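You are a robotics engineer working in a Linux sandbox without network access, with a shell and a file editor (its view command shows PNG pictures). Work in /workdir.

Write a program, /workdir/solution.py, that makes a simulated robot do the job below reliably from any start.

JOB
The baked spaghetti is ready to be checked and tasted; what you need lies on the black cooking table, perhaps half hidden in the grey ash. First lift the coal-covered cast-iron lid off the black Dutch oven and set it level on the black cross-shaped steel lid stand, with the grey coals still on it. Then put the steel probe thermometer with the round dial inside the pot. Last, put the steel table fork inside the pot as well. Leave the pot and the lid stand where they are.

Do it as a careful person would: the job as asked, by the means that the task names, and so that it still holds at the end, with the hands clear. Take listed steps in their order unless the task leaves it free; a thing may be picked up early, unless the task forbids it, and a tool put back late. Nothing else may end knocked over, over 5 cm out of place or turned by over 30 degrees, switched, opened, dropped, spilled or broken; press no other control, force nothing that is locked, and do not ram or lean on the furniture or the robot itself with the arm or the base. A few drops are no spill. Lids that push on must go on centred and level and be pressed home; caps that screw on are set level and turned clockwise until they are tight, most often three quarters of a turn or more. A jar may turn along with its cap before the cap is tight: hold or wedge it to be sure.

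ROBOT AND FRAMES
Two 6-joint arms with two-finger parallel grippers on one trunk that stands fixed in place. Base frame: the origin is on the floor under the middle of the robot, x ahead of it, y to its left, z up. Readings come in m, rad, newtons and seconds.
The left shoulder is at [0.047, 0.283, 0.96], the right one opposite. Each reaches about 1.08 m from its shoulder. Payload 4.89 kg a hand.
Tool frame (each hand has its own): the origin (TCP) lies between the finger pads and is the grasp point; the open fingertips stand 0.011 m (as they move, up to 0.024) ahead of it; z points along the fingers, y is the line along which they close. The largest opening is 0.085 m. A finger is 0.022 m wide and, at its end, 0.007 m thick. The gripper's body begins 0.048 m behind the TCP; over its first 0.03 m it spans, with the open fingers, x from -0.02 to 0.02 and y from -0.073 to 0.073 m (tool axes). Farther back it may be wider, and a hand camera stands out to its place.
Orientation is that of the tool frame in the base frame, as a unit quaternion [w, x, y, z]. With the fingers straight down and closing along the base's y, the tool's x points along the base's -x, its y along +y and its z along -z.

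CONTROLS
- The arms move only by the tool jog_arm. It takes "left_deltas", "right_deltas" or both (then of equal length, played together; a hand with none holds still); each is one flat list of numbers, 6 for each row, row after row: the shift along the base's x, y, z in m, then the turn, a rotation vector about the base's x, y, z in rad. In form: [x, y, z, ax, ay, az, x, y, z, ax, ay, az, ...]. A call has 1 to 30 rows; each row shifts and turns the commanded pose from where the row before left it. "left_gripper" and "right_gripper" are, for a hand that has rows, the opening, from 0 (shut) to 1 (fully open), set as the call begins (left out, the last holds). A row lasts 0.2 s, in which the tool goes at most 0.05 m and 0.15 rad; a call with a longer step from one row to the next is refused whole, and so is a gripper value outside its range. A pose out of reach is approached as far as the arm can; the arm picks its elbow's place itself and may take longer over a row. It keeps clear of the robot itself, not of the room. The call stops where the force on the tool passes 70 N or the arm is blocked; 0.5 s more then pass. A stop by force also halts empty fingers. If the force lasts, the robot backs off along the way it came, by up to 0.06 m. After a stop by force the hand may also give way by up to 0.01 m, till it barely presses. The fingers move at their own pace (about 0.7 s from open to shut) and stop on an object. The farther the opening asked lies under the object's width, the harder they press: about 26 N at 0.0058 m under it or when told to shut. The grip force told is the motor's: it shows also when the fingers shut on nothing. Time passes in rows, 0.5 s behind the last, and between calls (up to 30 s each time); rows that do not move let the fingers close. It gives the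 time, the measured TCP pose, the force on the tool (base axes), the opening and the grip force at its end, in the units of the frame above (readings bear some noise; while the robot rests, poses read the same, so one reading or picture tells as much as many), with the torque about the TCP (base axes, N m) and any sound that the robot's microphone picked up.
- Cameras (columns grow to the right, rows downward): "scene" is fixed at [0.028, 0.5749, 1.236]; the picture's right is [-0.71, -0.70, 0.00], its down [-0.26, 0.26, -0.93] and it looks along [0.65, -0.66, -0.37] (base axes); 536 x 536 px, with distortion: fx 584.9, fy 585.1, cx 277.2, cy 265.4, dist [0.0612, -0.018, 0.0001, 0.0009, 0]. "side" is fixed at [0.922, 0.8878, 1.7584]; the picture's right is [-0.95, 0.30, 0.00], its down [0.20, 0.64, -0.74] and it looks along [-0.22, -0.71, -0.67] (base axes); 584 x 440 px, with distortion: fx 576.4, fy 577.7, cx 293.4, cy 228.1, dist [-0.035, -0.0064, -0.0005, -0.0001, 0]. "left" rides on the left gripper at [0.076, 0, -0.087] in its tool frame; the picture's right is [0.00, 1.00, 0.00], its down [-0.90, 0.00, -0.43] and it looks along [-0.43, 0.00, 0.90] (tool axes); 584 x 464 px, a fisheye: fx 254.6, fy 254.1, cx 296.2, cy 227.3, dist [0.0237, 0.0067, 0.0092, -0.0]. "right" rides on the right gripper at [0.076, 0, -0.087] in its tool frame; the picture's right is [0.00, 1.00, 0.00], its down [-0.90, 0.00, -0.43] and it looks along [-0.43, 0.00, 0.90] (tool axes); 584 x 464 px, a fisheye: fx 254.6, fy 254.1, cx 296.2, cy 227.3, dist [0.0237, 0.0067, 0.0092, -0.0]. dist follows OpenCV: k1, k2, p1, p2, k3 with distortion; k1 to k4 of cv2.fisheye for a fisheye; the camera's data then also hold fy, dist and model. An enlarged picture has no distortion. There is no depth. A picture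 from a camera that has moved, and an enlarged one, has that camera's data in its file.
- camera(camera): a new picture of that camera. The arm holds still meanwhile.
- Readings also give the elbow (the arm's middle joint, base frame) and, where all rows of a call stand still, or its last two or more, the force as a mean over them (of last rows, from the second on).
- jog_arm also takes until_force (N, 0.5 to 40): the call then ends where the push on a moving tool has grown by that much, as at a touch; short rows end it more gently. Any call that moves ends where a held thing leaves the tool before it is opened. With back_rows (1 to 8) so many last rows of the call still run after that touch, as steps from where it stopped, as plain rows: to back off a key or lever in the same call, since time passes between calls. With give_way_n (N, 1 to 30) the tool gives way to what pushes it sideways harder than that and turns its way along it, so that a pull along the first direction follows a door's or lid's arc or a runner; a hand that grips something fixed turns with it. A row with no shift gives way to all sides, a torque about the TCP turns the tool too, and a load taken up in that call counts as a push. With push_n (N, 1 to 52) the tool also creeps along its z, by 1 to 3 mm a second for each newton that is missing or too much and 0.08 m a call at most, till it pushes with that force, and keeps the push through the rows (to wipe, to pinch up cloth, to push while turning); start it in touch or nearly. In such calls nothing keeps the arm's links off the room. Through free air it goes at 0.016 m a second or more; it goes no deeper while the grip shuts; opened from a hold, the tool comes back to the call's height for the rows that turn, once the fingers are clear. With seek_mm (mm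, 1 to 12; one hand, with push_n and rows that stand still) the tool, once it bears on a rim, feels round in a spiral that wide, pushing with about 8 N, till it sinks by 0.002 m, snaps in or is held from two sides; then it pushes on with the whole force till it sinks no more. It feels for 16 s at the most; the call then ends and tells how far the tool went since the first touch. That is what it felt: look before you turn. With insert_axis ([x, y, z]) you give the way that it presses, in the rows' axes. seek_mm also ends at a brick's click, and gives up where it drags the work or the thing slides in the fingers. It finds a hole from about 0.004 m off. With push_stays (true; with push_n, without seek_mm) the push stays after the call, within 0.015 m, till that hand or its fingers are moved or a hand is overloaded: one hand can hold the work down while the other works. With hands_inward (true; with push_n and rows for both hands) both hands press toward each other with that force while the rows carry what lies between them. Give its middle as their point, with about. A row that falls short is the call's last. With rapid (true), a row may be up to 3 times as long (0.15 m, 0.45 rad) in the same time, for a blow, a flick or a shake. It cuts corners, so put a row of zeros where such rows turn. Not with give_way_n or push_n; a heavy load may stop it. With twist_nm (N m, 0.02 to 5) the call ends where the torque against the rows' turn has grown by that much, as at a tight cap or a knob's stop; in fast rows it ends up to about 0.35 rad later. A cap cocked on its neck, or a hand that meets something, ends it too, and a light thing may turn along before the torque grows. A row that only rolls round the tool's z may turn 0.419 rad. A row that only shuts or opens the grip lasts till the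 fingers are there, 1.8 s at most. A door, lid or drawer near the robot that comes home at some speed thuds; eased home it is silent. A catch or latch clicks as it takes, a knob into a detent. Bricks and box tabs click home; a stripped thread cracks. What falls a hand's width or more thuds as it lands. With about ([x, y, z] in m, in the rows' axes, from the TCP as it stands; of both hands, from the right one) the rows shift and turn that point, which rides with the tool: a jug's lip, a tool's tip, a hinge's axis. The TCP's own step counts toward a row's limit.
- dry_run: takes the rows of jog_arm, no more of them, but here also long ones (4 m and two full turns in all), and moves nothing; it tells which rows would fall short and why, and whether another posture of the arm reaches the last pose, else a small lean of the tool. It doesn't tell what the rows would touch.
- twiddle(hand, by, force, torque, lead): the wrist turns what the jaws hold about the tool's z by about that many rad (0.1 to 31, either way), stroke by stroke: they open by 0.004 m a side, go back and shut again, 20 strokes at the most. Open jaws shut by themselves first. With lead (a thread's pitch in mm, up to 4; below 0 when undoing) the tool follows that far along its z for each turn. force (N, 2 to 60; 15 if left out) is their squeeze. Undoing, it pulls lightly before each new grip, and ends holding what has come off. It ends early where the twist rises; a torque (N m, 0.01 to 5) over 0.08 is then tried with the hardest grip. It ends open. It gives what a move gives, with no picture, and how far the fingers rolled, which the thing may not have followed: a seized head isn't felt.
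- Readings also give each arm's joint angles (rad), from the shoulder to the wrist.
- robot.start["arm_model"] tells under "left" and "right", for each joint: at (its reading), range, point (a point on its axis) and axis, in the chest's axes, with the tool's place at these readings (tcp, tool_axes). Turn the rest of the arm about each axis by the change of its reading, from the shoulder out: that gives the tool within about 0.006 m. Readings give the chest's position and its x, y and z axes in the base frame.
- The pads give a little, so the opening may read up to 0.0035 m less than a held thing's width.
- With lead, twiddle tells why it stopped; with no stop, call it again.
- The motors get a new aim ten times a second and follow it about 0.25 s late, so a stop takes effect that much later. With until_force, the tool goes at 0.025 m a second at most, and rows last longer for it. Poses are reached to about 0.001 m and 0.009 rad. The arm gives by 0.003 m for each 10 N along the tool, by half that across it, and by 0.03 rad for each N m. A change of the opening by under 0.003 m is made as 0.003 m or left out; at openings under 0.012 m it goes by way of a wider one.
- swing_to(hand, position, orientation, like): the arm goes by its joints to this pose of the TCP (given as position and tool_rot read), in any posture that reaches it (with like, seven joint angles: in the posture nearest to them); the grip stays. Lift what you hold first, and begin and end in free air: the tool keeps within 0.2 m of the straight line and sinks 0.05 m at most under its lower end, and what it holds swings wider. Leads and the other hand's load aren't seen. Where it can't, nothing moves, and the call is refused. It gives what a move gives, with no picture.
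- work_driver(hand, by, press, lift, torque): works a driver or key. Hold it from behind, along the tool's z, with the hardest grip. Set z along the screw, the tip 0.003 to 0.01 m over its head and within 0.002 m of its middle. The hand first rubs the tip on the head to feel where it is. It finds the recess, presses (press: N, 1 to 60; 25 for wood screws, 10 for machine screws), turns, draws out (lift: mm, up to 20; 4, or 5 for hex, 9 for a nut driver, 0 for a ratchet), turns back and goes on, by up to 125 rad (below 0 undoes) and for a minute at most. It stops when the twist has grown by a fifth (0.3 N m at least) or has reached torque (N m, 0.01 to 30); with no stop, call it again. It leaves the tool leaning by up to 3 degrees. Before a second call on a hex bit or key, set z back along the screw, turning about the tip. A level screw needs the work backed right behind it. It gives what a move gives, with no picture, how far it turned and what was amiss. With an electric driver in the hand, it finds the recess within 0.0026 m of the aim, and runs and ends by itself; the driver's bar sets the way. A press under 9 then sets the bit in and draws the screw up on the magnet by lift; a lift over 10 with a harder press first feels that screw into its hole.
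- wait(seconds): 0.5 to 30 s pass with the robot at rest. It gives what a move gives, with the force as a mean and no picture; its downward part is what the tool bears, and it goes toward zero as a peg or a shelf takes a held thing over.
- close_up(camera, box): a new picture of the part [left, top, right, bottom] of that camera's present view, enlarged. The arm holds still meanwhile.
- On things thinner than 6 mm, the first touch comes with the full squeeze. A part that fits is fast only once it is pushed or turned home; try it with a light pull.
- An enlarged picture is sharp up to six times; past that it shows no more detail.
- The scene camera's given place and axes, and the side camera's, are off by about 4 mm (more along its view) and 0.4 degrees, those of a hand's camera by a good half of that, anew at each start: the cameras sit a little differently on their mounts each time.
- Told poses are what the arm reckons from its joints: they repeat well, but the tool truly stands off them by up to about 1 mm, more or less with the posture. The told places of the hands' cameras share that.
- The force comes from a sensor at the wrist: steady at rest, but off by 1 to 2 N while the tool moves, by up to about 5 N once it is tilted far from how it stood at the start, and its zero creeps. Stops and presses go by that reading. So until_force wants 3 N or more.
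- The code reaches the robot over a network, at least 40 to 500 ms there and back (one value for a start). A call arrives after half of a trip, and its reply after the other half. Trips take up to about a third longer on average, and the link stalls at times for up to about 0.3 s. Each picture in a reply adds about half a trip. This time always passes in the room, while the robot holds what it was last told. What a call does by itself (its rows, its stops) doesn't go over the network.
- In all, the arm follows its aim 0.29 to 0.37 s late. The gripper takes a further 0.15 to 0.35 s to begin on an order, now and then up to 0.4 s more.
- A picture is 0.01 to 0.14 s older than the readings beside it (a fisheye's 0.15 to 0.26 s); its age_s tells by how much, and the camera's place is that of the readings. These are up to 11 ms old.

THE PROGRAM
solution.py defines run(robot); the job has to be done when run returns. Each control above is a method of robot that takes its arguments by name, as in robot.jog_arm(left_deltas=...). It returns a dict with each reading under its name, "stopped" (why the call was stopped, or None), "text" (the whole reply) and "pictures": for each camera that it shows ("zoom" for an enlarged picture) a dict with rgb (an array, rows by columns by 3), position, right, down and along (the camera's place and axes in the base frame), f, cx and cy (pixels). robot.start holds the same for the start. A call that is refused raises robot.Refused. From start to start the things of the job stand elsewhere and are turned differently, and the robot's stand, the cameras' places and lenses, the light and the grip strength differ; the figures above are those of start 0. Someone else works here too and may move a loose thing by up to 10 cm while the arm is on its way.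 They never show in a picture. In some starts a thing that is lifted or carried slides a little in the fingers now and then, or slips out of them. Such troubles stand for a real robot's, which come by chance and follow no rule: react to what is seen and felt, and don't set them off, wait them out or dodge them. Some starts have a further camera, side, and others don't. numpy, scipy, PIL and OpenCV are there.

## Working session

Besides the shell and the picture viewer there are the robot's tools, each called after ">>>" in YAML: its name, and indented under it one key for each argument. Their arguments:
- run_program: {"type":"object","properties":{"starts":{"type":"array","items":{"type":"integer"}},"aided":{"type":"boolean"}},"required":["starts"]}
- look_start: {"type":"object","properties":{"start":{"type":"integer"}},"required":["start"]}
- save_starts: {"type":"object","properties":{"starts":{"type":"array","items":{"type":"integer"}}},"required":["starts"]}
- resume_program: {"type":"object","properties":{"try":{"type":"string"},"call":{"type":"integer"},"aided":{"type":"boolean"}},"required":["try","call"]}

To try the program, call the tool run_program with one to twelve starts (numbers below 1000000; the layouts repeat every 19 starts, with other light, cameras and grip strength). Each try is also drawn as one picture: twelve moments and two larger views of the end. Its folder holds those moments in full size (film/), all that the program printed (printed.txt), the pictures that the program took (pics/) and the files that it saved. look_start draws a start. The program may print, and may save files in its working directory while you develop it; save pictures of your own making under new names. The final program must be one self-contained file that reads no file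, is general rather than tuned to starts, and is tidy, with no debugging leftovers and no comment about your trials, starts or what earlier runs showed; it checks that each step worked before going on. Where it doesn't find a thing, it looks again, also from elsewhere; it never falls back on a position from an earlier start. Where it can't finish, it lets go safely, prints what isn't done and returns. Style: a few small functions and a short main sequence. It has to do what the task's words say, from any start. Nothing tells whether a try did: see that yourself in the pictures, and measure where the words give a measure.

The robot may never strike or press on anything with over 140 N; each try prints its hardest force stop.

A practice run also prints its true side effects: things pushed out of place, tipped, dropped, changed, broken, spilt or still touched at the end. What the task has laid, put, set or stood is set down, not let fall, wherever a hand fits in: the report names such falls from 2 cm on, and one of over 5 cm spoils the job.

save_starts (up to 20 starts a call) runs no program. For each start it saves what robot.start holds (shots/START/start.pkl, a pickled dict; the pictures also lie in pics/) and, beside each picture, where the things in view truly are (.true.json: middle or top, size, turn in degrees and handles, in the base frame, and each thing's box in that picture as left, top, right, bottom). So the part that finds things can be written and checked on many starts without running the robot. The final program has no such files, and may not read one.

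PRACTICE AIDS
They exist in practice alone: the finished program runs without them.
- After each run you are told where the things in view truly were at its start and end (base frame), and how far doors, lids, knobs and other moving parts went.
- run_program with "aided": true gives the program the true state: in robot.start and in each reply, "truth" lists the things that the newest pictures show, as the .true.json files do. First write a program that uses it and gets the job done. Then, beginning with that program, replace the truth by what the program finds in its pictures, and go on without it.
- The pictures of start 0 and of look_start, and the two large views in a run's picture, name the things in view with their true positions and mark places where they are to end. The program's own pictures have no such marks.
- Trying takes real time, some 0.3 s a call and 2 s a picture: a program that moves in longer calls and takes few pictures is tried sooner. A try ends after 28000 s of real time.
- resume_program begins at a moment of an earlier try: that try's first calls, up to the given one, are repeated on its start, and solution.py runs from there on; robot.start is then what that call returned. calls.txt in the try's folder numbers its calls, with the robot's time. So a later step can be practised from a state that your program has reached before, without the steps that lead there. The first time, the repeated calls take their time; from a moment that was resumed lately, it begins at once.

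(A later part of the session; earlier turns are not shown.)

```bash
    """One arm with its hand camera. It keeps a trail since its last swing, so that it can back out."""

    BALLS = (12, 6, 4, 4)  # along the forearm and the three wrist links
    RADII = np.repeat((0.06, 0.045, 0.045, 0.042), BALLS)[:, None]

    def __init__(self, robot, side):
        self.robot, self.side = robot, side
        model = robot.start['arm_model'][side]
        point, axis = np.array(model['point']), np.array(model['axis'])
        self.base = point[0] + robot.start['chest position']
        self.mirror = np.array([1.0, axis[0, 2], 1.0])
        self.upper = np.linalg.norm(np.cross(point[3] - point[1], axis[1]))
        self.fore = np.linalg.norm(np.cross(point[4] - point[3], axis[1]))
        self.offset = abs((point[5] - point[0]) @ axis[1])
        self.neck = np.linalg.norm(np.cross(point[6] - point[5], axis[6]))
        self.hand = abs((model['tcp'] - point[5]) @ axis[6])
        self.limits = np.array(model['range'])
        self.rest = tool_pose([0.42, np.copysign(0.5, self.base[1]), 1.22])
        self.read(robot.start)
        self.aim, self.opening, self.trail = self.pose, FULL_OPENING, []
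        self.lens = robot.start['pictures'][side]
        self.lens_axes = [self.lens['right'], self.lens['down'], self.lens['along']] @ self.pose[:3, :3]
        self.lens_error = np.zeros(3)

    def read(self, reply):
        """Take over a reply's readings; tell why the call was stopped, if it was."""
        self.pose = np.eye(4)
        self.pose[:3, :3] = Rotation.from_quat(np.roll(reply[self.side + '_tool_rot'], -1)).as_matrix()
        self.pose[:3, 3] = reply[self.side + '_position']
        self.load = -reply[self.side + '_force'][2]
        self.gap = reply[self.side + '_finger_gap']
        return reply.get('stopped')

    def posture(self, poses):
        """Joint angles for the poses, the reach left over, and points along forearm and wrist."""
        place, x, z = self.mirror * np.array([poses[:, :3, 3] - self.base, poses[:, :3, 0], poses[:, :3, 2]])
        wrist = place - self.hand * z
        q1 = bearing(wrist) - np.arcsin(np.minimum(1, self.offset / span(wrist)))
        out, inward = level(q1), level(q1 + np.pi / 2)
        pitch = np.arctan2(dot(z, out), z[:, 2]) - np.pi / 2
        neck = np.sin(pitch)[:, None] * out + np.cos(pitch)[:, None] * UP
        knee = wrist - self.neck * neck
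        reach = np.hypot(dot(knee, out), knee[:, 2])
        q4 = np.arccos(np.clip((reach ** 2 - self.upper ** 2 - self.fore ** 2) / (2 * self.upper * self.fore), -1, 1))
        q2 = np.arctan2(dot(knee, out), knee[:, 2]) - np.arctan2(np.sin(q4), self.upper / self.fore + np.cos(q4))
        lowest = self.limits[4].mean() - np.pi
        q5 = (q2 + q4 + np.pi / 2 - pitch - lowest) % (2 * np.pi) + lowest
        q6 = np.arccos(np.clip(dot(z, inward), -1, 1))
        q7 = np.arctan2(dot(np.cross(x, neck), z), -dot(x, neck))
        elbow = self.upper * (np.sin(q2)[:, None] * out + np.cos(q2)[:, None] * UP)
        cuff = knee - (self.offset - 0.007) * inward
        links = [(elbow, cuff + 0.02 * (cuff - elbow)), (cuff, knee), (knee - 0.02 * neck, wrist), (wrist, wrist + 0.14 * z)]
        points = np.concatenate([np.linspace(a, b, count) for (a, b), count in zip(links, self.BALLS)])
        joints = np.stack([q1, q2, 0 * q1, q4, q5, q6, q7], 1)
        return joints, self.upper + self.fore - reach.max(), points * self.mirror + self.base

    def margin(self, poses, rings):
        """How safe a way is: the least of spare reach, spare joint range and the links' clearance."""
        joints, spare, points = self.posture(poses)
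        if np.abs(np.diff(joints, axis=0)).max(initial=0) > np.pi:
            return -1.0
        free = np.minimum(joints - self.limits[:, 0], self.limits[:, 1] - joints)[:, [0, 1, 4, 5, 6]].min()
        return min(2 * spare, 0.2 * free, clearance(points, self.RADII, rings))

    def move(self, goal, speed=0.1, **options):
        """Go straight to a pose, easing in and out; False if the arm was stopped."""
        self.trail.append((self.aim, self.opening))
        turn = Rotation.from_matrix(goal[:3, :3] @ self.aim[:3, :3].T).as_rotvec()
        shift = goal[:3, 3] - self.aim[:3, 3]
        count = int(np.pi / 2 * max(np.linalg.norm(shift), 0.3 * np.linalg.norm(turn)) / (0.2 * speed)) + 1
        shares = -np.diff(np.cos(np.linspace(0, np.pi, count + 1))) / 2
        rows = np.outer([*shares, 0, 0], [*shift, *turn])
        for first in range(0, len(rows), 30):
            if self.read(self.robot.jog_arm(**{self.side + '_deltas': rows[first:first + 30].ravel().tolist()}, **options)):
                self.aim = self.pose
                return False
        self.aim = goal
        return True

    def go(self, *goals, **options):
        for goal in goals:
            if not self.move(goal, **options):
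                raise Setback(f'the {self.side} arm was stopped on its way')

    def grip(self, opening):
        if opening != self.opening:
            self.trail.append((self.aim, self.opening))
            self.opening = opening
            self.read(self.robot.jog_arm(**{self.side + '_deltas': [0.0] * 48, self.side + '_gripper': opening / FULL_OPENING}))

    def holds(self):
        return self.opening == 0 and self.gap > 0.001

    def swing(self, goal):
        """Go through free air to a pose, ending in the posture that the plans assume."""
        turn = np.roll(Rotation.from_matrix(goal[:3, :3]).as_quat(), 1).tolist()
        like = self.posture(goal[None])[0][0].tolist()
        try:
            stopped = self.read(self.robot.swing_to(hand=self.side, position=goal[:3, 3].tolist(), orientation=turn, like=like))
            self.aim = self.pose if stopped else goal
        except self.robot.Refused:
            self.move(goal, speed=0.15)
        self.trail = []

    def rise(self, height):
        self.move(shifted(self.aim, height * UP))
        self.trail = []

    def back_out(self):
        """Undo the moves since the last swing, which also puts back what the hand carries."""
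        if self.opening == 0 and not self.holds():
            self.grip(0.03)
            self.rise(max(0.0, TABLE_HEIGHT + 0.28 - self.aim[2, 3]))
        for pose, opening in self.trail[::-1]:
            self.move(pose, speed=0.04)
            self.grip(opening)
        self.trail = []

    def park(self):
        if self.aim is not self.rest:
            self.swing(self.rest)

    def view(self, target, radius):
        """An enlarged picture of the ball round a point."""
        self.read(self.robot.wait(seconds=0.5))
        ray = self.lens_axes @ ((target - self.pose[:3, 3]) @ self.pose[:3, :3] - CAMERA)
        middle = [self.lens['cx'], self.lens['cy']] + self.lens['f'] * np.arctan2(span(ray), ray[2]) * level(bearing(ray))[:2]
        half = self.lens['f'] * np.arctan(radius / np.linalg.norm(ray))
        box = np.clip([middle - half, middle + half], 0, self.lens['rgb'].shape[1::-1]).astype(int).ravel().tolist()
        picture = self.robot.close_up(camera=self.side, box=box)['pictures']['zoom']
        return View(picture, self.pose[:3, :3] @ self.lens_error)

    def calibrate(self):
        """Measure how the camera sits on its mount from where it sees the finger pads."""
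        self.park()
        tcp = self.pose[:3, 3]
        pads = fit([self.view(tcp, 0.07)], pads_outline, tcp, [0.008] * 3, swing=0, step=0.001, finest=0.00025)[0]
        if pads.score > 0.6:
            self.lens_error = (tcp - pads.place) @ self.pose[:3, :3]


E
cat > src/e_things.py <<'E'
# ---------------------------------------------------------------- things

class Thing:
    """Place and heading tell where a thing was last seen, and views in which pictures."""

    place, heading, views = None, 0.0, []
    play = 0.0  # how far its height is searched

    def __init__(self, room):
        self.room = room

    def height(self):
        return self.room.table

    def match(self, views, centre, reach):
        return fit(views, self.outline, centre, [reach, reach, 0])


class Lid(Thing):
    """Its place is the middle of the handle bar."""

    name, sure, size, play = 'lid', 0.55, 0.08, 0.006
    outline = staticmethod(handle_outline)

    def height(self):
        return self.room.table + BAR_ON_POT if self.place is None else self.place[2]

    def match(self, views, centre, reach):
        middles = fit(views, ash_outline, centre, [reach, reach, 0.064], swing=0, step=0.008, finest=0.004)
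        if len(views) == 1:
            return middles
        return fit(views, handle_outline, middles[0].place, [0.015] * 3, step=0.003, finest=0.0005)

    def rings(self):
        return [post(self.place - 0.008 * UP, LID_RADIUS)]


class Stand(Thing):
    name, sure = 'lid stand', 0.55

    def match(self, views, centre, reach):
        return fit(views, stand_outline, centre, [reach, reach, 0], swing=np.pi / 4)

    def rings(self):
        spots = product(np.linspace(0.015, 0.1, 7), self.heading + np.arange(4) * np.pi / 2)
        return [post(self.place + out * level(angle) + 0.037 * UP, 0.005) for out, angle in spots]


class Utensil(Thing):
    """A long thing whose place is on the table under its middle.

    Its body is a row of posts (along, radius, height). It is pinched at the point hold (along, height), which
    then lies that depth ahead of the TCP, with one of the hand's leans and rolls.
    """

    def footing(self, place, heading):
        return place + np.outer(self.body[:, 0], level(heading))

    def rings(self):
        feet = self.footing(self.place, self.heading)
        return [post(foot + height * UP, radius) for foot, (_, radius, height) in zip(feet, self.body)]

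    def grasp(self, place, heading, lean, roll):
        pose = tool_pose(place + self.hold[0] * level(heading) + self.hold[1] * UP, heading, lean, roll)
        return shifted(pose, -self.depth * pose[:3, 2])


class Thermometer(Utensil):
    """It is pinched by the faces of its dial, above the stem."""

    name, sure, size = 'thermometer', 0.75, 0.11
    outline = staticmethod(thermometer_outline)
    body = np.linspace([-0.06, 0.03, 0.052], [0.064, 0.008, 0.008], 7)
    hold, depth, opening = (-0.063, 0.026), 0.032, 0.05
    leans, rolls = [-11 * DEG], [-np.pi / 2, np.pi / 2]


class Fork(Utensil):
    """It is pinched near the handle's end, where the fingers may reach down past the table's edge."""

    name, sure, size = 'fork', 0.62, 0.11
    outline = staticmethod(haft_outline)
    body = np.linspace([-0.09, 0.008, 0.012], [0.09, 0.014, 0.022], 9)
    hold, depth, opening = (-0.082, 0.006), 0.011, 0.04
    leans, rolls = np.array([0, 12, -12, 24, -24]) * DEG, [0, np.pi]

    def match(self, views, centre, reach):
        fits = fit(views, fork_outline, centre, [reach, reach, 0])
        if self.room.lid_is_off():
            hafts = fit(views, haft_outline, centre, [reach, reach, 0])
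            fits += [haft for haft in hafts if span(haft.place + 0.085 * level(haft.heading) - self.room.lid.place) < LID_RADIUS]
        return distinct(fits, 0.02)


# ---------------------------------------------------------------- finding things

OVERVIEWS = [((0.82, 0.23), (0.82, -0.23)), ((0.75, 0.42), (0.75, 0.0), (0.75, -0.42)), ((0.95, 0.15), (0.95, -0.3))]


class Room:
    """The arms, and what is known of the table and the things on it."""

    def __init__(self, robot):
        self.arms = [Arm(robot, 'left'), Arm(robot, 'right')]
        self.lid, self.stand, self.thermometer, self.fork = Lid(self), Stand(self), Thermometer(self), Fork(self)
        self.table, self.pot, self.overviews = TABLE_HEIGHT, None, {}

    def measure_pot(self):
        """The pot and the table lie under the lid while that is on."""
        self.pot = self.lid.place - BAR_ON_POT * UP
        self.table = self.pot[2]

    def lid_is_off(self):
        return span(self.lid.place - self.pot) > LID_RADIUS

    def rings(self, *things):
        """The table, the pot and the things as obstacles."""
        fixed = [] if self.pot is None else [post(self.pot, np.inf), (self.pot + POT_RIM * UP, POT_INSIDE, POT_OUTSIDE)]
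        return fixed + [ring for thing in things for ring in thing.rings()]

    def bring(self, arm, pose):
        """Swing one arm to a pose, with the other out of its way."""
        for other in self.arms:
            if other is not arm:
                other.park()
        arm.swing(pose)

    def look(self, target, radius, distance, turn=0.0):
        """A picture from the nearer hand, as steep as its reach allows."""
        arm = min(self.arms, key=lambda arm: span(target - arm.base))
        heading = bearing(target - arm.base) + turn
        for tilt in np.array([26, 34, 42]) * DEG:
            pose = tool_pose(target, heading, tilt - 8 * DEG)
            pose = shifted(pose, distance * (np.cos(tilt) * UP - np.sin(tilt) * level(heading)) - pose[:3, :3] @ CAMERA)
            if arm.margin(pose[None], self.rings()) > 0.02:
                break
        self.bring(arm, pose)
        return arm.view(target, radius)

    def masked(self, views, thing):
        """The views without the pot and the lid, which may hide the other things."""
        for view in views if thing is not self.lid else []:
            view.hide(self.pot + POT_RIM * UP, POT_OUTSIDE - 0.015, POT_RIM)
            view.hide(self.lid.place - 0.02 * UP, LID_RADIUS + 0.003, 0.03)
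        return views


def guesses(room, thing):
    """Where to look for a thing: where it was, then at its likeliest places in one overview after another."""
    if thing.place is not None:
        yield np.array([*thing.place[:2], thing.height()])
        room.overviews.clear()
    for spots in OVERVIEWS:
        fits = []
        for spot in spots:
            target = np.array([*spot, thing.height()])
            if spot not in room.overviews:
                room.overviews[spot] = room.look(np.array([*spot, room.table + 0.05]), 0.4, 0.6)
            fits += thing.match(room.masked([room.overviews[spot]], thing), target, 0.38)
        yield from (found.place for found in distinct(fits, 0.08)[:3])


def find(room, thing):
    """Look at each guess from two sides till the thing is recognised."""
    for guess in guesses(room, thing):
        views = room.masked([room.look(guess, 0.18, 0.37, turn * DEG) for turn in (-50, 50)], thing)
        found = thing.match(views, guess, 0.1)[0]
        if found.score > thing.sure:
            thing.place, thing.heading, thing.views = found.place, found.heading, views
            return
    raise Unfinished(f'the {thing.name} was not found')


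def look_again(room, arm, thing):
    """From just before the thing, make sure that it is still there, and sharpen its place."""
    place = np.array([*thing.place[:2], thing.height()])
    near = room.masked([arm.view(place, thing.size)], thing)
    seen = fit(near, thing.outline, place, [0.016, 0.016, 0], thing.heading, 0.12, step=0.002)[0]
    if seen.score < 0.45 or span(seen.place - place) > 0.008:
        raise Setback(f'the {thing.name} is not where it was')
    reach = [0.006, 0.006, thing.play]
    _, thing.place, thing.heading = fit(thing.views + near, thing.outline, place, reach, thing.heading, 0.06, 0.001, 0.0005)[0]


E
cat > src/f_job.py <<'E'
# ---------------------------------------------------------------- the lid

def hook_pose(bar, heading, roll, tilt, depth=HOOK_DEPTH, drop=0.0):
    """The open hand with its lower finger that deep under the bar and that far below it."""
    pose = tool_pose(bar, heading, tilt, roll)
    over = np.cos(tilt) * level(heading) + np.sin(tilt) * UP
    return shifted(pose, (HOOK_SIDE - drop) * over + (depth - 0.011) * pose[:3, 2])


def hook_way(bar, heading, roll, tilt):
    """From beside the handle to the finger lying deep under it; steep at first, to pass the coals."""
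    stages = [(48 * DEG, -0.008, 0.004), (53 * DEG, 0.028, 0.004), (tilt, HOOK_DEPTH + 0.001, 0.0035)]
    return [hook_pose(bar, heading, roll, *stage) for stage in stages]


def carry_way(bar, heading, roll, tilt, goal, turn):
    """From over the pot to just over the goal, keeping clear of the pot's lugs on the way down."""
    away = (goal - bar) * [1, 1, 0]
    beside = goal + away * max(0, (LID_RADIUS + POT_OUTSIDE + 0.012) / span(away) - 1)
    lifted = bar + 0.062 * UP
    across = np.array([*beside[:2], lifted[2]])
    places = [lifted, (lifted + across) / 2, across, beside + 0.025 * UP, goal + 0.025 * UP]
    return [hook_pose(place, heading + share * turn, roll, tilt) for place, share in zip(places, (0, 0.5, 1, 1, 1))]


def lid_margin(arm, way, roll, rings):
    poses = through(*way)
    bars = poses[:, :3, 3] + poses[:, :3, :3] @ [0, -np.sign(roll) * HOOK_SIDE, 0.011 - HOOK_DEPTH]
    return arm.margin(poses, rings + [post(bars - 0.02 * UP, LID_RADIUS), post(bars - 0.008 * UP, 0.15)])


def plan_lid(room, goal):
    """Choose the arm, the side of the handle, the hand's roll and tilt, and the lid's turn on the way."""
    best, choice = -0.01, None
    bar, rings = room.lid.place, room.rings(room.thermometer, room.fork)
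    quarters = (-np.pi / 2, np.pi / 2)
    for arm, side, roll, tilt in product(room.arms, quarters, quarters, np.array([66, 63, 60]) * DEG):
        heading = room.lid.heading + side
        way_in = hook_way(bar, heading, roll, tilt)
        at_pot = min(0.03, lid_margin(arm, [shifted(way_in[0], 0.13 * UP)] + way_in, roll, rings))
        for turn in sorted(np.arange(-140, 141, 5) * DEG, key=abs):
            cost = 0.005 * abs(turn) + 0.06 * (66 * DEG - tilt)
            if at_pot - cost <= best:
                break
            way = way_in[-1:] + carry_way(bar, heading, roll, tilt, goal, turn) + hook_way(goal, heading + turn, roll, tilt)[::-1]
            worth = min(at_pot, lid_margin(arm, way, roll, rings)) - cost
            if worth > best:
                best, choice = worth, (arm, side, roll, tilt, turn)
    if choice is None:
        raise Unfinished('neither arm can carry the lid to the stand')
    return choice


def set_lid_down(arm, goal, hook, unloaded):
    """Lower the lid till the finger is free of its weight, then draw the finger out."""
    for sink in np.arange(-0.005, 0.016, 0.0025):
        arm.go(hook_pose(goal - sink * UP, *hook), speed=0.015)
        if arm.load - unloaded < 5:
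            break
    else:
        raise Setback('the stand does not bear the lid')
    arm.go(*hook_way(goal - sink * UP, *hook)[::-1], speed=0.025, until_force=15)
    arm.move(shifted(arm.aim, -0.03 * arm.aim[:3, 2]), until_force=10)
    arm.rise(0.21)


def move_lid(room, lid):
    find(room, room.stand)
    goal = room.stand.place + [-0.012, 0, BAR_ON_STAND]  # a little short, to clear the table's back plate
    arm, side, roll, tilt, turn = plan_lid(room, goal)
    entry = hook_way(lid.place, lid.heading + side, roll, tilt)[0]
    room.bring(arm, shifted(entry, 0.13 * UP))
    arm.grip(FULL_OPENING)
    arm.go(shifted(entry, 0.01 * UP - 0.04 * entry[:3, 2]))
    look_again(room, arm, lid)
    room.measure_pot()
    goal[2] = room.table + BAR_ON_STAND
    arm.go(*hook_way(lid.place, lid.heading + side, roll, tilt), speed=0.025, until_force=20)
    unloaded = arm.load
    for number, pose in enumerate(carry_way(lid.place, lid.heading + side, roll, tilt, goal, turn)):
        arm.go(pose, speed=0.08 if number else 0.03)
        if abs(arm.load - unloaded - LID_WEIGHT) > LID_WEIGHT / 2:
            raise Setback('the lid does not hang freely on the finger')
    set_lid_down(arm, goal, (lid.heading + side + turn, roll, tilt), unloaded)
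    lid.place = goal
    find(room, lid)
    if span(lid.place - room.stand.place) > 0.05 or abs(lid.place[2] - goal[2]) > 0.012:
        raise Unfinished('the lid does not lie level on the stand')


# ---------------------------------------------------------------- thermometer and fork

HAND_BALLS = np.array([[0, 0.052, -0.07], [0, -0.052, -0.07], [0, 0.05, -0.04], [0, -0.05, -0.04], [-0.045, 0, -0.085], CAMERA])


def hand_margin(arm, way, rings):
    poses = through(*way)
    points = poses[:, None, :3, 3] + HAND_BALLS @ poses[:, :3, :3].transpose(0, 2, 1)
    return min(arm.margin(poses, rings), clearance(points, 0.025, rings))


def slide_out(room, thing):
    """The level shift that frees a thing from under the lid: as far as may be sideways, to stay over the table."""
    feet, radii = thing.footing(thing.place, thing.heading), thing.body[:, 1]
    side = np.copysign(1, np.sin(bearing(thing.place - room.lid.place) - thing.heading))
    for angle in np.array([110, 130, 155, 180]) * DEG:
        shifts = np.outer(np.arange(0, 0.3, 0.01), level(thing.heading + side * angle))
        last = np.argmax([clearance(feet + shift, radii, room.lid.rings()) > 0.012 for shift in shifts])
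        if clearance(feet + shifts[1:last + 2, None], radii, room.stand.rings() + room.rings()[1:]) > 0.005:
            break
    return shifts[last]


def lift_way(room, thing, lean, roll):
    """From the grasp to a height that clears the pot's rim."""
    grasp = thing.grasp(thing.place, thing.heading, lean, roll)
    out = shifted(grasp, slide_out(room, thing) + 0.006 * UP)
    return [grasp, shifted(grasp, 0.006 * UP), out, shifted(out, (POT_RIM + 0.04) * UP)]


def plan_thing(room, thing, laid):
    """Choose the arm, the grip, and where and how turned the thing is to lie in the pot."""
    best, choice = -0.025, None
    rings = room.rings(room.lid, *laid)
    for arm, lean, roll in product(room.arms, thing.leans, thing.rolls):
        way = lift_way(room, thing, lean, roll)
        at_table = min(0.025, hand_margin(arm, [shifted(way[0], 0.2 * UP)] + way, rings)) - 0.02 * abs(lean - thing.leans[0])
        for turn, towards in product(sorted(np.arange(-150, 151, 15) * DEG, key=abs), np.arange(0, 360, 45) * DEG):
            if at_table - 0.003 * abs(turn) <= best:
                break
            end = room.pot + 0.04 * level(towards) + FOOD_LEVEL * UP, thing.heading + turn
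            down = thing.grasp(*end, lean, roll)
            over = shifted(down, (way[-1][2, 3] - down[2, 3]) * UP)
            space = clearance(thing.footing(*end), thing.body[:, 1], rings)
            worth = min(at_table, space, hand_margin(arm, [way[-1], over, down], rings)) - 0.003 * abs(turn)
            if worth > best:
                best, choice = worth, (arm, lean, roll, end)
    if choice is None:
        raise Unfinished(f'neither arm can bring the {thing.name} to the pot')
    return choice


def pinch(arm, thing, grasp):
    """Feel down to the thing and close on it. Where the table is in the way, the fingertips stay just over it."""
    arm.go(shifted(grasp, 0.03 * UP), until_force=6)
    if not arm.move(grasp, speed=0.01, until_force=5):
        if arm.pose[2, 3] > grasp[2, 3] + 0.012:
            raise Setback(f'the fingers met something over the {thing.name}')
        arm.go(shifted(arm.aim, 0.002 * UP))
    arm.grip(0)
    if not arm.holds():
        raise Setback(f'the fingers missed the {thing.name}')


def lay_down(arm, thing, down):
    """Lower a thing till it touches the food, let go, and make sure that it stays behind."""
    arm.go(shifted(down, (arm.aim[2, 3] - down[2, 3]) * UP), shifted(down, 0.045 * UP))
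    if arm.move(shifted(down, 0.02 * UP), speed=0.02, until_force=5):
        arm.move(shifted(down, -0.03 * UP), speed=0.008, until_force=3)
    arm.grip(0.03)
    arm.rise(0.2)
    arm.grip(0)
    if arm.holds():
        raise Setback(f'the {thing.name} stuck to the fingers')
    arm.grip(FULL_OPENING)


def put_in_pot(room, thing):
    laid = [room.thermometer] if thing is room.fork else []
    thing.place[2] = room.table
    arm, lean, roll, end = plan_thing(room, thing, laid)
    grasp = thing.grasp(thing.place, thing.heading, lean, roll)
    room.bring(arm, shifted(grasp, 0.24 * UP))
    arm.grip(thing.opening)
    arm.go(shifted(grasp, 0.08 * UP))
    look_again(room, arm, thing)
    grasp, *way = lift_way(room, thing, lean, roll)
    pinch(arm, thing, grasp)
    arm.go(*(shifted(pose, (arm.aim - grasp)[:3, 3]) for pose in way), speed=0.06)
    lay_down(arm, thing, thing.grasp(*end, lean, roll))
    thing.place, thing.heading = end


# ---------------------------------------------------------------- the job

def persist(step, room, thing):
    """Try a step a few times. After a setback, back out and look for the thing anew."""
    for _ in range(ATTEMPTS):
        try:
            return step(room, thing)
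        except Setback as setback:
            print(f'Trying again, as {setback}.')
            for arm in room.arms:
                arm.back_out()
            find(room, thing)
    raise Unfinished(f'every attempt at the {thing.name} failed')


def run(robot):
    room = Room(robot)
    steps = [(move_lid, room.lid, 'lid on its stand'),
             (put_in_pot, room.thermometer, 'thermometer in the pot'),
             (put_in_pot, room.fork, 'fork in the pot')]
    try:
        for arm in room.arms:
            arm.calibrate()
        find(room, room.lid)
        room.measure_pot()
        find(room, room.thermometer)
        find(room, room.fork)
        while steps:
            step, thing, outcome = steps[0]
            persist(step, room, thing)
            print('Done:', outcome)
            steps.pop(0)
    except (Unfinished, robot.Refused) as trouble:
        print(f'Not done: {", ".join(outcome for *_, outcome in steps)} ({trouble})')
    for arm in room.arms:
        arm.back_out()
        arm.park()
E
cat > src/z_dev.py <<'E'


# ================================================================ development wrapper
import pickle, time as _time
np.set_printoptions(precision=3, suppress=True, linewidth=220)
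LOG, TRACE, TRUTH = [], open('trace.txt', 'w'), {}
NAMES = {'lid': 'dutch oven lid', 'lid stand': 'lid stand top', 'thermometer': 'probe thermometer', 'fork': 'fork'}
TAG = ['start']
def note(*a): print(*a, file=TRACE, flush=True)
class Spy:
    def __init__(self, robot): self._r = robot; self.start = robot.start; self.Refused = robot.Refused; self.take(robot.start)
    def take(self, reply):
        for t in reply.get('truth') or []:
            old = TRUTH.get(t['name'])
            if old and t['name'] in NAMES.values() and not TAG[0].startswith('carry'):
                d = np.subtract(t.get('centre', t.get('top')), old.get('centre', old.get('top')))
                if np.linalg.norm(d) > 0.004: note('   MOVED', t['name'], d, 'to', t.get('centre'), 'yaw', t['yaw'], 'tilt', t.get('tilt'))
            TRUTH[t['name']] = t
    def __getattr__(self, name):
        def call(**kw):
            try: reply = getattr(self._r, name)(**kw)
            except self.Refused as e: note('REFUSED', name, str(e)[:150]); raise
            self.take(reply)
            side = kw.get('hand') or kw.get('camera') or ('left' if 'left_deltas' in kw else 'right')
            if name == 'close_up':
                c = dict(reply['pictures']['zoom']); c['rgb'] = cv2.imencode('.png', c['rgb'])[1]; c['side'] = side
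                arm = ROOM[0].arms[side == 'right']; c['shift'] = arm.pose[:3, :3] @ arm.lens_error
                LOG.append((TAG[0], c, list(TRUTH.values())))
            elif name != 'wait':
                note('%5.1f' % reply['time_s'], name[:5], side[0], np.array(reply[side + '_position']), 'f', np.array(reply[side + '_force']).round(1), 'g', reply[side + '_finger_gap'], (reply['stopped'] or '')[20:90])
            return reply
        return call
def told(thing):
    t = TRUTH.get(NAMES[thing.name])
    if not t: return None
    if thing.name == 'lid': return np.array(t['handles'][0]), t['yaw'] * DEG
    if thing.name == 'lid stand': return np.array([*t['top'][:2], 0.7]), (t['yaw'] + 45) * DEG
    return np.array([*t['centre'][:2], 0.7]), t['yaw'] * DEG
def report(what, thing):
    t = told(thing); period = np.pi / 2 if thing.name == 'lid stand' else 2 * np.pi
    note('##', what, thing.name, thing.place, '%.0f' % (thing.heading / DEG), 'ERR %s %.1f' % (((thing.place - t[0]) * 1000).round(1), ((thing.heading - t[1] + period / 2) % period - period / 2) / DEG) if t else '')
def wrap_fn(name, before=None, after=None):
    inner = globals()[name]
    def outer(*a, **k):
        if before: before(*a)
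        r = inner(*a, **k)
        if after: after(r, *a)
        return r
    globals()[name] = outer
def tag(t): TAG[0] = t
wrap_fn('find', lambda room, thing: tag('find ' + thing.name), lambda r, room, thing: report('found', thing))
wrap_fn('look_again', lambda room, arm, thing: tag('near ' + thing.name), lambda r, room, arm, thing: (report('again', thing), tag('carry')))
wrap_fn('fit', after=lambda r, views, outline, *a: note('   fit', len(views), outline.__name__[:-8], ' | '.join('%.2f %s %.0f' % (f.score, f.place, f.heading / DEG) for f in r[:3])))
wrap_fn('plan_lid', after=lambda r, *a: note('## plan lid', r[0].side, np.degrees(r[1:])))
wrap_fn('plan_thing', after=lambda r, room, thing, *a: note('## plan', thing.name, r[0].side, np.degrees(r[1:3]), r[3][0] - room.pot, '%.0f' % (r[3][1] / DEG)))
ROOM = []
_Room, _run = Room, run
def Room(robot):
    ROOM.append(_Room(robot)); return ROOM[0]
def run(robot):
    t = _time.process_time()
    try: _run(Spy(robot))
    finally:
        note('cpu %.0f' % (_time.process_time() - t))
        pickle.dump(LOG, open('log.pkl', 'wb'))
E
cat > mk.sh <<'E'
cat src/a_head.py src/b_geom.py src/c_see.py src/d_arm.py src/e_things.py src/f_job.py > clean.py
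if [ "$1" = clean ]; then cp clean.py solution.py; else cat clean.py src/z_dev.py > solution.py; fi
E
sh mk.sh; wc clean.py
cat > t2.py <<'E'
from dev import *
import clean
from clean import *
import time,sys
np.set_printoptions(precision=3, suppress=True, linewidth=220)
def setup(s):
    r=Fake(s); T=things(s); room=Room(r)
    room.lid.place=np.array(T['dutch oven lid']['handles'][0]); room.lid.heading=T['dutch oven lid']['yaw']*DEG; room.measure_pot()
    room.stand.place=np.array([*T['lid stand top']['top'][:2],.7]); room.stand.heading=(T['lid stand top']['yaw']+45)*DEG
    for th,n in((room.thermometer,'probe thermometer'),(room.fork,'fork')):
        th.place=np.array([*T[n]['centre'][:2],.7]); th.heading=T[n]['yaw']*DEG
    return room
def spy(fn,*a):
    out={}
    def prof(frame,ev,arg):
        if ev=='return' and frame.f_code is fn.__code__: out['best']=frame.f_locals['best']
    sys.setprofile(prof)
    try: r=fn(*a)
    except Unfinished: r=None
    finally: sys.setprofile(None)
    return r,out['best']
if __name__=='__main__':
  for s in range(19):
    room=setup(s); t=time.time(); goal=room.stand.place+[-.012,0,BAR_ON_STAND]
    c,b=spy(plan_lid,room,goal); print(s,'lid %.3f'%b,c[0].side[0],np.degrees(c[1:]).round(),end=' ')
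    room.lid.place=goal; laid=[]
    for th in(room.thermometer,room.fork):
        so=slide_out(room,th)
        c,b=spy(plan_thing,room,th,laid)
        print('|',th.name[:2],'%.3f'%b,so[:2],*((c[0].side[0],np.degrees(c[1:3]).round(),(c[3][0]-room.pot)[:2].round(2),round(c[3][1]/DEG)) if c else ()),end=' ')
        if c: th.place,th.heading=c[3]; laid=[th]
    print('%.0fs'%(time.time()-t))
E
python3 t2.py
```

```text
  821  4632 36954 clean.py
0 lid 0.008 r [-90.  90.  60. 115.] | th 0.007 [-0.  0.] r [-11. -90.] [0.04 0.  ] -90 | fo 0.011 [-0.044  0.122] r [12.  0.] [-0.03  0.03] 75 1s
1 lid 0.027 l [ 90. -90.  66.   0.] | th 0.025 [-0.  0.] l [-11. -90.] [0.03 0.03] -90 | fo 0.005 [-0.044  0.122] l [0. 0.] [-0.03 -0.03] -45 1s
2 lid 0.011 r [-90.  90.  60. -60.] | th 0.025 [-0.  0.] r [-11. -90.] [0.04 0.  ] -90 | fo 0.002 [-0.044  0.122] l [12.  0.] [-0.03 -0.03] -60 2s
3 lid 0.014 r [-90.  90.  60. 110.] | th 0.025 [-0.  0.] r [-11. -90.] [0.04 0.  ] -90 | fo 0.011 [-0.044  0.122] r [12.  0.] [-0.03  0.03] 75 2s
4 lid 0.018 r [-90. -90.  60.  25.] | th 0.025 [-0.  0.] r [-11. -90.] [0.04 0.  ] -90 | fo 0.011 [-0.044  0.122] r [12.  0.] [-0.03  0.03] 75 2s
5 lid 0.027 l [-90. -90.  66.   0.] | th 0.025 [-0.  0.] r [-11. -90.] [0.04 0.  ] -90 | fo 0.006 [-0.044  0.122] r [12.  0.] [-0.03  0.03] 75 1s
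6 lid 0.013 r [-90.  90.  60. -65.] | th 0.025 [-0.  0.] r [-11. -90.] [0.04 0.  ] -90 | fo 0.011 [-0.044  0.122] r [12.  0.] [-0.03  0.03] 75 2s
7 lid 0.017 r [90. 90. 60. 30.] | th 0.025 [-0.  0.] r [-11. -90.] [0.04 0.  ] -90 | fo 0.011 [-0.044  0.122] r [12.  0.] [-0.03  0.03] 75 2s
8 lid 0.022 r [90. 90. 63. 15.] | th 0.016 [-0.009  0.003] r [-11. -90.] [0.04 0.  ] -90 | fo 0.011 [-0.007  0.019] r [0. 0.] [-0.03  0.03] 75 3s
9 lid 0.015 r [90. 90. 60. 30.] | th 0.025 [-0.  0.] r [-11. -90.] [-0.03  0.03] -90 | fo 0.012 [-0.044  0.122] r [12.  0.] [0.04 0.  ] 60 2s
10 lid 0.004 l [ 90. -90.  63.   0.] | th -0.009 [-0.  0.] r [-11. -90.] [-0.04  0.  ] 15 | fo -0.008 [-0.044  0.122] l [12.  0.] [0.03 0.03] -30 1s
11 lid 0.023 r [-90. -90.  66.  50.] | th 0.025 [-0.  0.] r [-11. -90.] [0.04 0.  ] -90 | fo 0.011 [-0.044  0.122] r [12.  0.] [-0.03  0.03] 75 1s
12 lid 0.016 r [-90. -90.  60.  30.] | th 0.025 [-0.  0.] r [-11. -90.] [0.04 0.  ] -90 | fo 0.011 [-0.044  0.122] r [12.  0.] [-0.03  0.03] 75 2s
13 lid 0.022 r [-90.  90.  66. -60.] | th 0.025 [-0.  0.] r [-11. -90.] [0.04 0.  ] -90 | fo 0.011 [-0.044  0.122] r [12.  0.] [-0.03  0.03] 75 2s
14 lid 0.014 r [-90.  90.  60. 115.] | th 0.025 [-0.  0.] r [-11. -90.] [0.04 0.  ] -90 | fo 0.011 [-0.044  0.122] r [12.  0.] [-0.03  0.03] 75 2s
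15 lid 0.026 r [-90. -90.  66.  15.] | th 0.025 [-0.  0.] r [-11. -90.] [0.04 0.  ] -90 | fo 0.011 [-0.044  0.122] r [12.  0.] [-0.03  0.03] 75 1s
16 lid 0.023 r [ 90. -90.  66.  50.] | th 0.025 [-0.  0.] r [-11. -90.] [0.04 0.  ] -90 | fo 0.011 [-0.044  0.122] r [12.  0.] [-0.03  0.03] 75 2s
17 lid 0.027 l [ 90. -90.  66.   0.] | th 0.025 [-0.  0.] r [-11. -90.] [0.04 0.  ] -90 | fo 0.011 [-0.044  0.122] r [12.  0.] [-0.03  0.03] 75 1s
18 lid 0.019 r [-90.  90.  60.  25.] | th 0.025 [-0.  0.] r [-11. -90.] [0.04 0.  ] -90 | fo 0.011 [-0.044  0.122] r [12.  0.] [-0.03  0.03] 75 2s
```

>>> run_program:
  starts: [38,46]
  aided: true

```text
start 38: the program ran to its end; ended at 143 s after 104 calls; force stops 0; side effects: none; picture: runs/024_start38/film.png
truly, at the start (base frame, m): dutch oven lid middle [0.78, -0.179, 0.863], turned 91.0 degrees; lid stand top top [0.77, 0.16, 0.737], turned -135.0 degrees; probe thermometer middle [0.57, -0.071, 0.714], turned -90.0 degrees; dutch oven middle [0.782, -0.18, 0.777], turned 91.0 degrees; fork middle [0.61, 0.205, 0.71], turned 0.0 degrees; ashed coal middle [0.65, -0.204, 0.857], turned -106.0 degrees; ashed coal middle [0.657, -0.152, 0.857], turned 153.0 degrees; ashed coal middle [0.696, -0.214, 0.861], turned -76.0 degrees; ashed coal middle [0.689, -0.27, 0.857], turned 163.0 degrees; wire bail middle [0.687, -0.18, 0.835], turned to -0.0 degrees (shut 0.0, open 90.0); ashed coal middle [0.688, -0.094, 0.86], turned -92.0 degrees; ashed coal middle [0.726, -0.136, 0.861], turned -54.0 degrees; ashed coal middle [0.746, -0.225, 0.858], turned 38.0 degrees; ashed coal middle [0.738, -0.301, 0.86], turned -164.0 degrees; ashed coal middle [0.739, -0.058, 0.862], turned -12.0 degrees; ashed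 coal middle [0.789, -0.256, 0.86], turned -74.0 degrees
truly, at the end (base frame, m): dutch oven lid middle [0.78, -0.179, 0.863], turned 91.0 degrees; lid stand top top [0.77, 0.16, 0.737], turned -135.0 degrees; probe thermometer middle [0.57, -0.071, 0.714], turned -90.0 degrees; dutch oven middle [0.782, -0.18, 0.777], turned 91.0 degrees; fork middle [0.61, 0.205, 0.71], turned 0.0 degrees
truly, parts that move: wire bail turns from 0 (shut) to 90 (open) degrees: -0 at the start, -0 to -0 on the way, -0 at the end; thermometer needle turns from -83 (shut) to 186 (open) degrees: -0.6 at the start, -0.6 to -0.6 on the way, -0.6 at the end
Not done: lid on its stand, thermometer in the pot, fork in the pot (the fork was not found)

start 46: the program ran to its end; ended at 371 s after 183 calls; force stops 0; side effects: none; picture: runs/024_start46/film.png
truly, at the start (base frame, m): dutch oven lid middle [0.888, -0.44, 0.863], turned -10.0 degrees; lid stand top top [0.93, -0.059, 0.737], turned -38.0 degrees; probe thermometer middle [0.72, -0.171, 0.714], turned -90.0 degrees; dutch oven middle [0.887, -0.441, 0.777], turned -10.0 degrees; fork middle [0.76, 0.105, 0.71], turned 0.0 degrees; ashed coal middle [0.761, -0.483, 0.862], turned 82.0 degrees; ashed coal middle [0.76, -0.432, 0.857], turned 18.0 degrees; ashed coal middle [0.777, -0.375, 0.86], turned 95.0 degrees; ashed coal middle [0.795, -0.524, 0.856], turned -30.0 degrees; ashed coal middle [0.811, -0.433, 0.86], turned -175.0 degrees
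truly, at the end (base frame, m): dutch oven lid middle [0.918, -0.052, 0.761], turned 5.0 degrees; lid stand top top [0.93, -0.059, 0.737], turned -37.0 degrees; probe thermometer middle [0.924, -0.439, 0.804], turned -86.0 degrees; dutch oven middle [0.887, -0.441, 0.777], turned -10.0 degrees; fork middle [0.76, 0.105, 0.71], turned 0.0 degrees
truly, parts that move: wire bail turns from 0 (shut) to 90 (open) degrees: -0 at the start, -0 to -0 on the way, -0 at the end; thermometer needle turns from -83 (shut) to 186 (open) degrees: -0.6 at the start, -0.6 to -0.6 on the way, -0.6 at the end
Done: lid on its stand
Done: thermometer in the pot
Trying again, as the fingers missed the fork.
Trying again, as the fingers missed the fork.
Trying again, as the fingers missed the fork.
Trying again, as the fingers missed the fork.
Not done: fork in the pot (every attempt at the fork failed)
```

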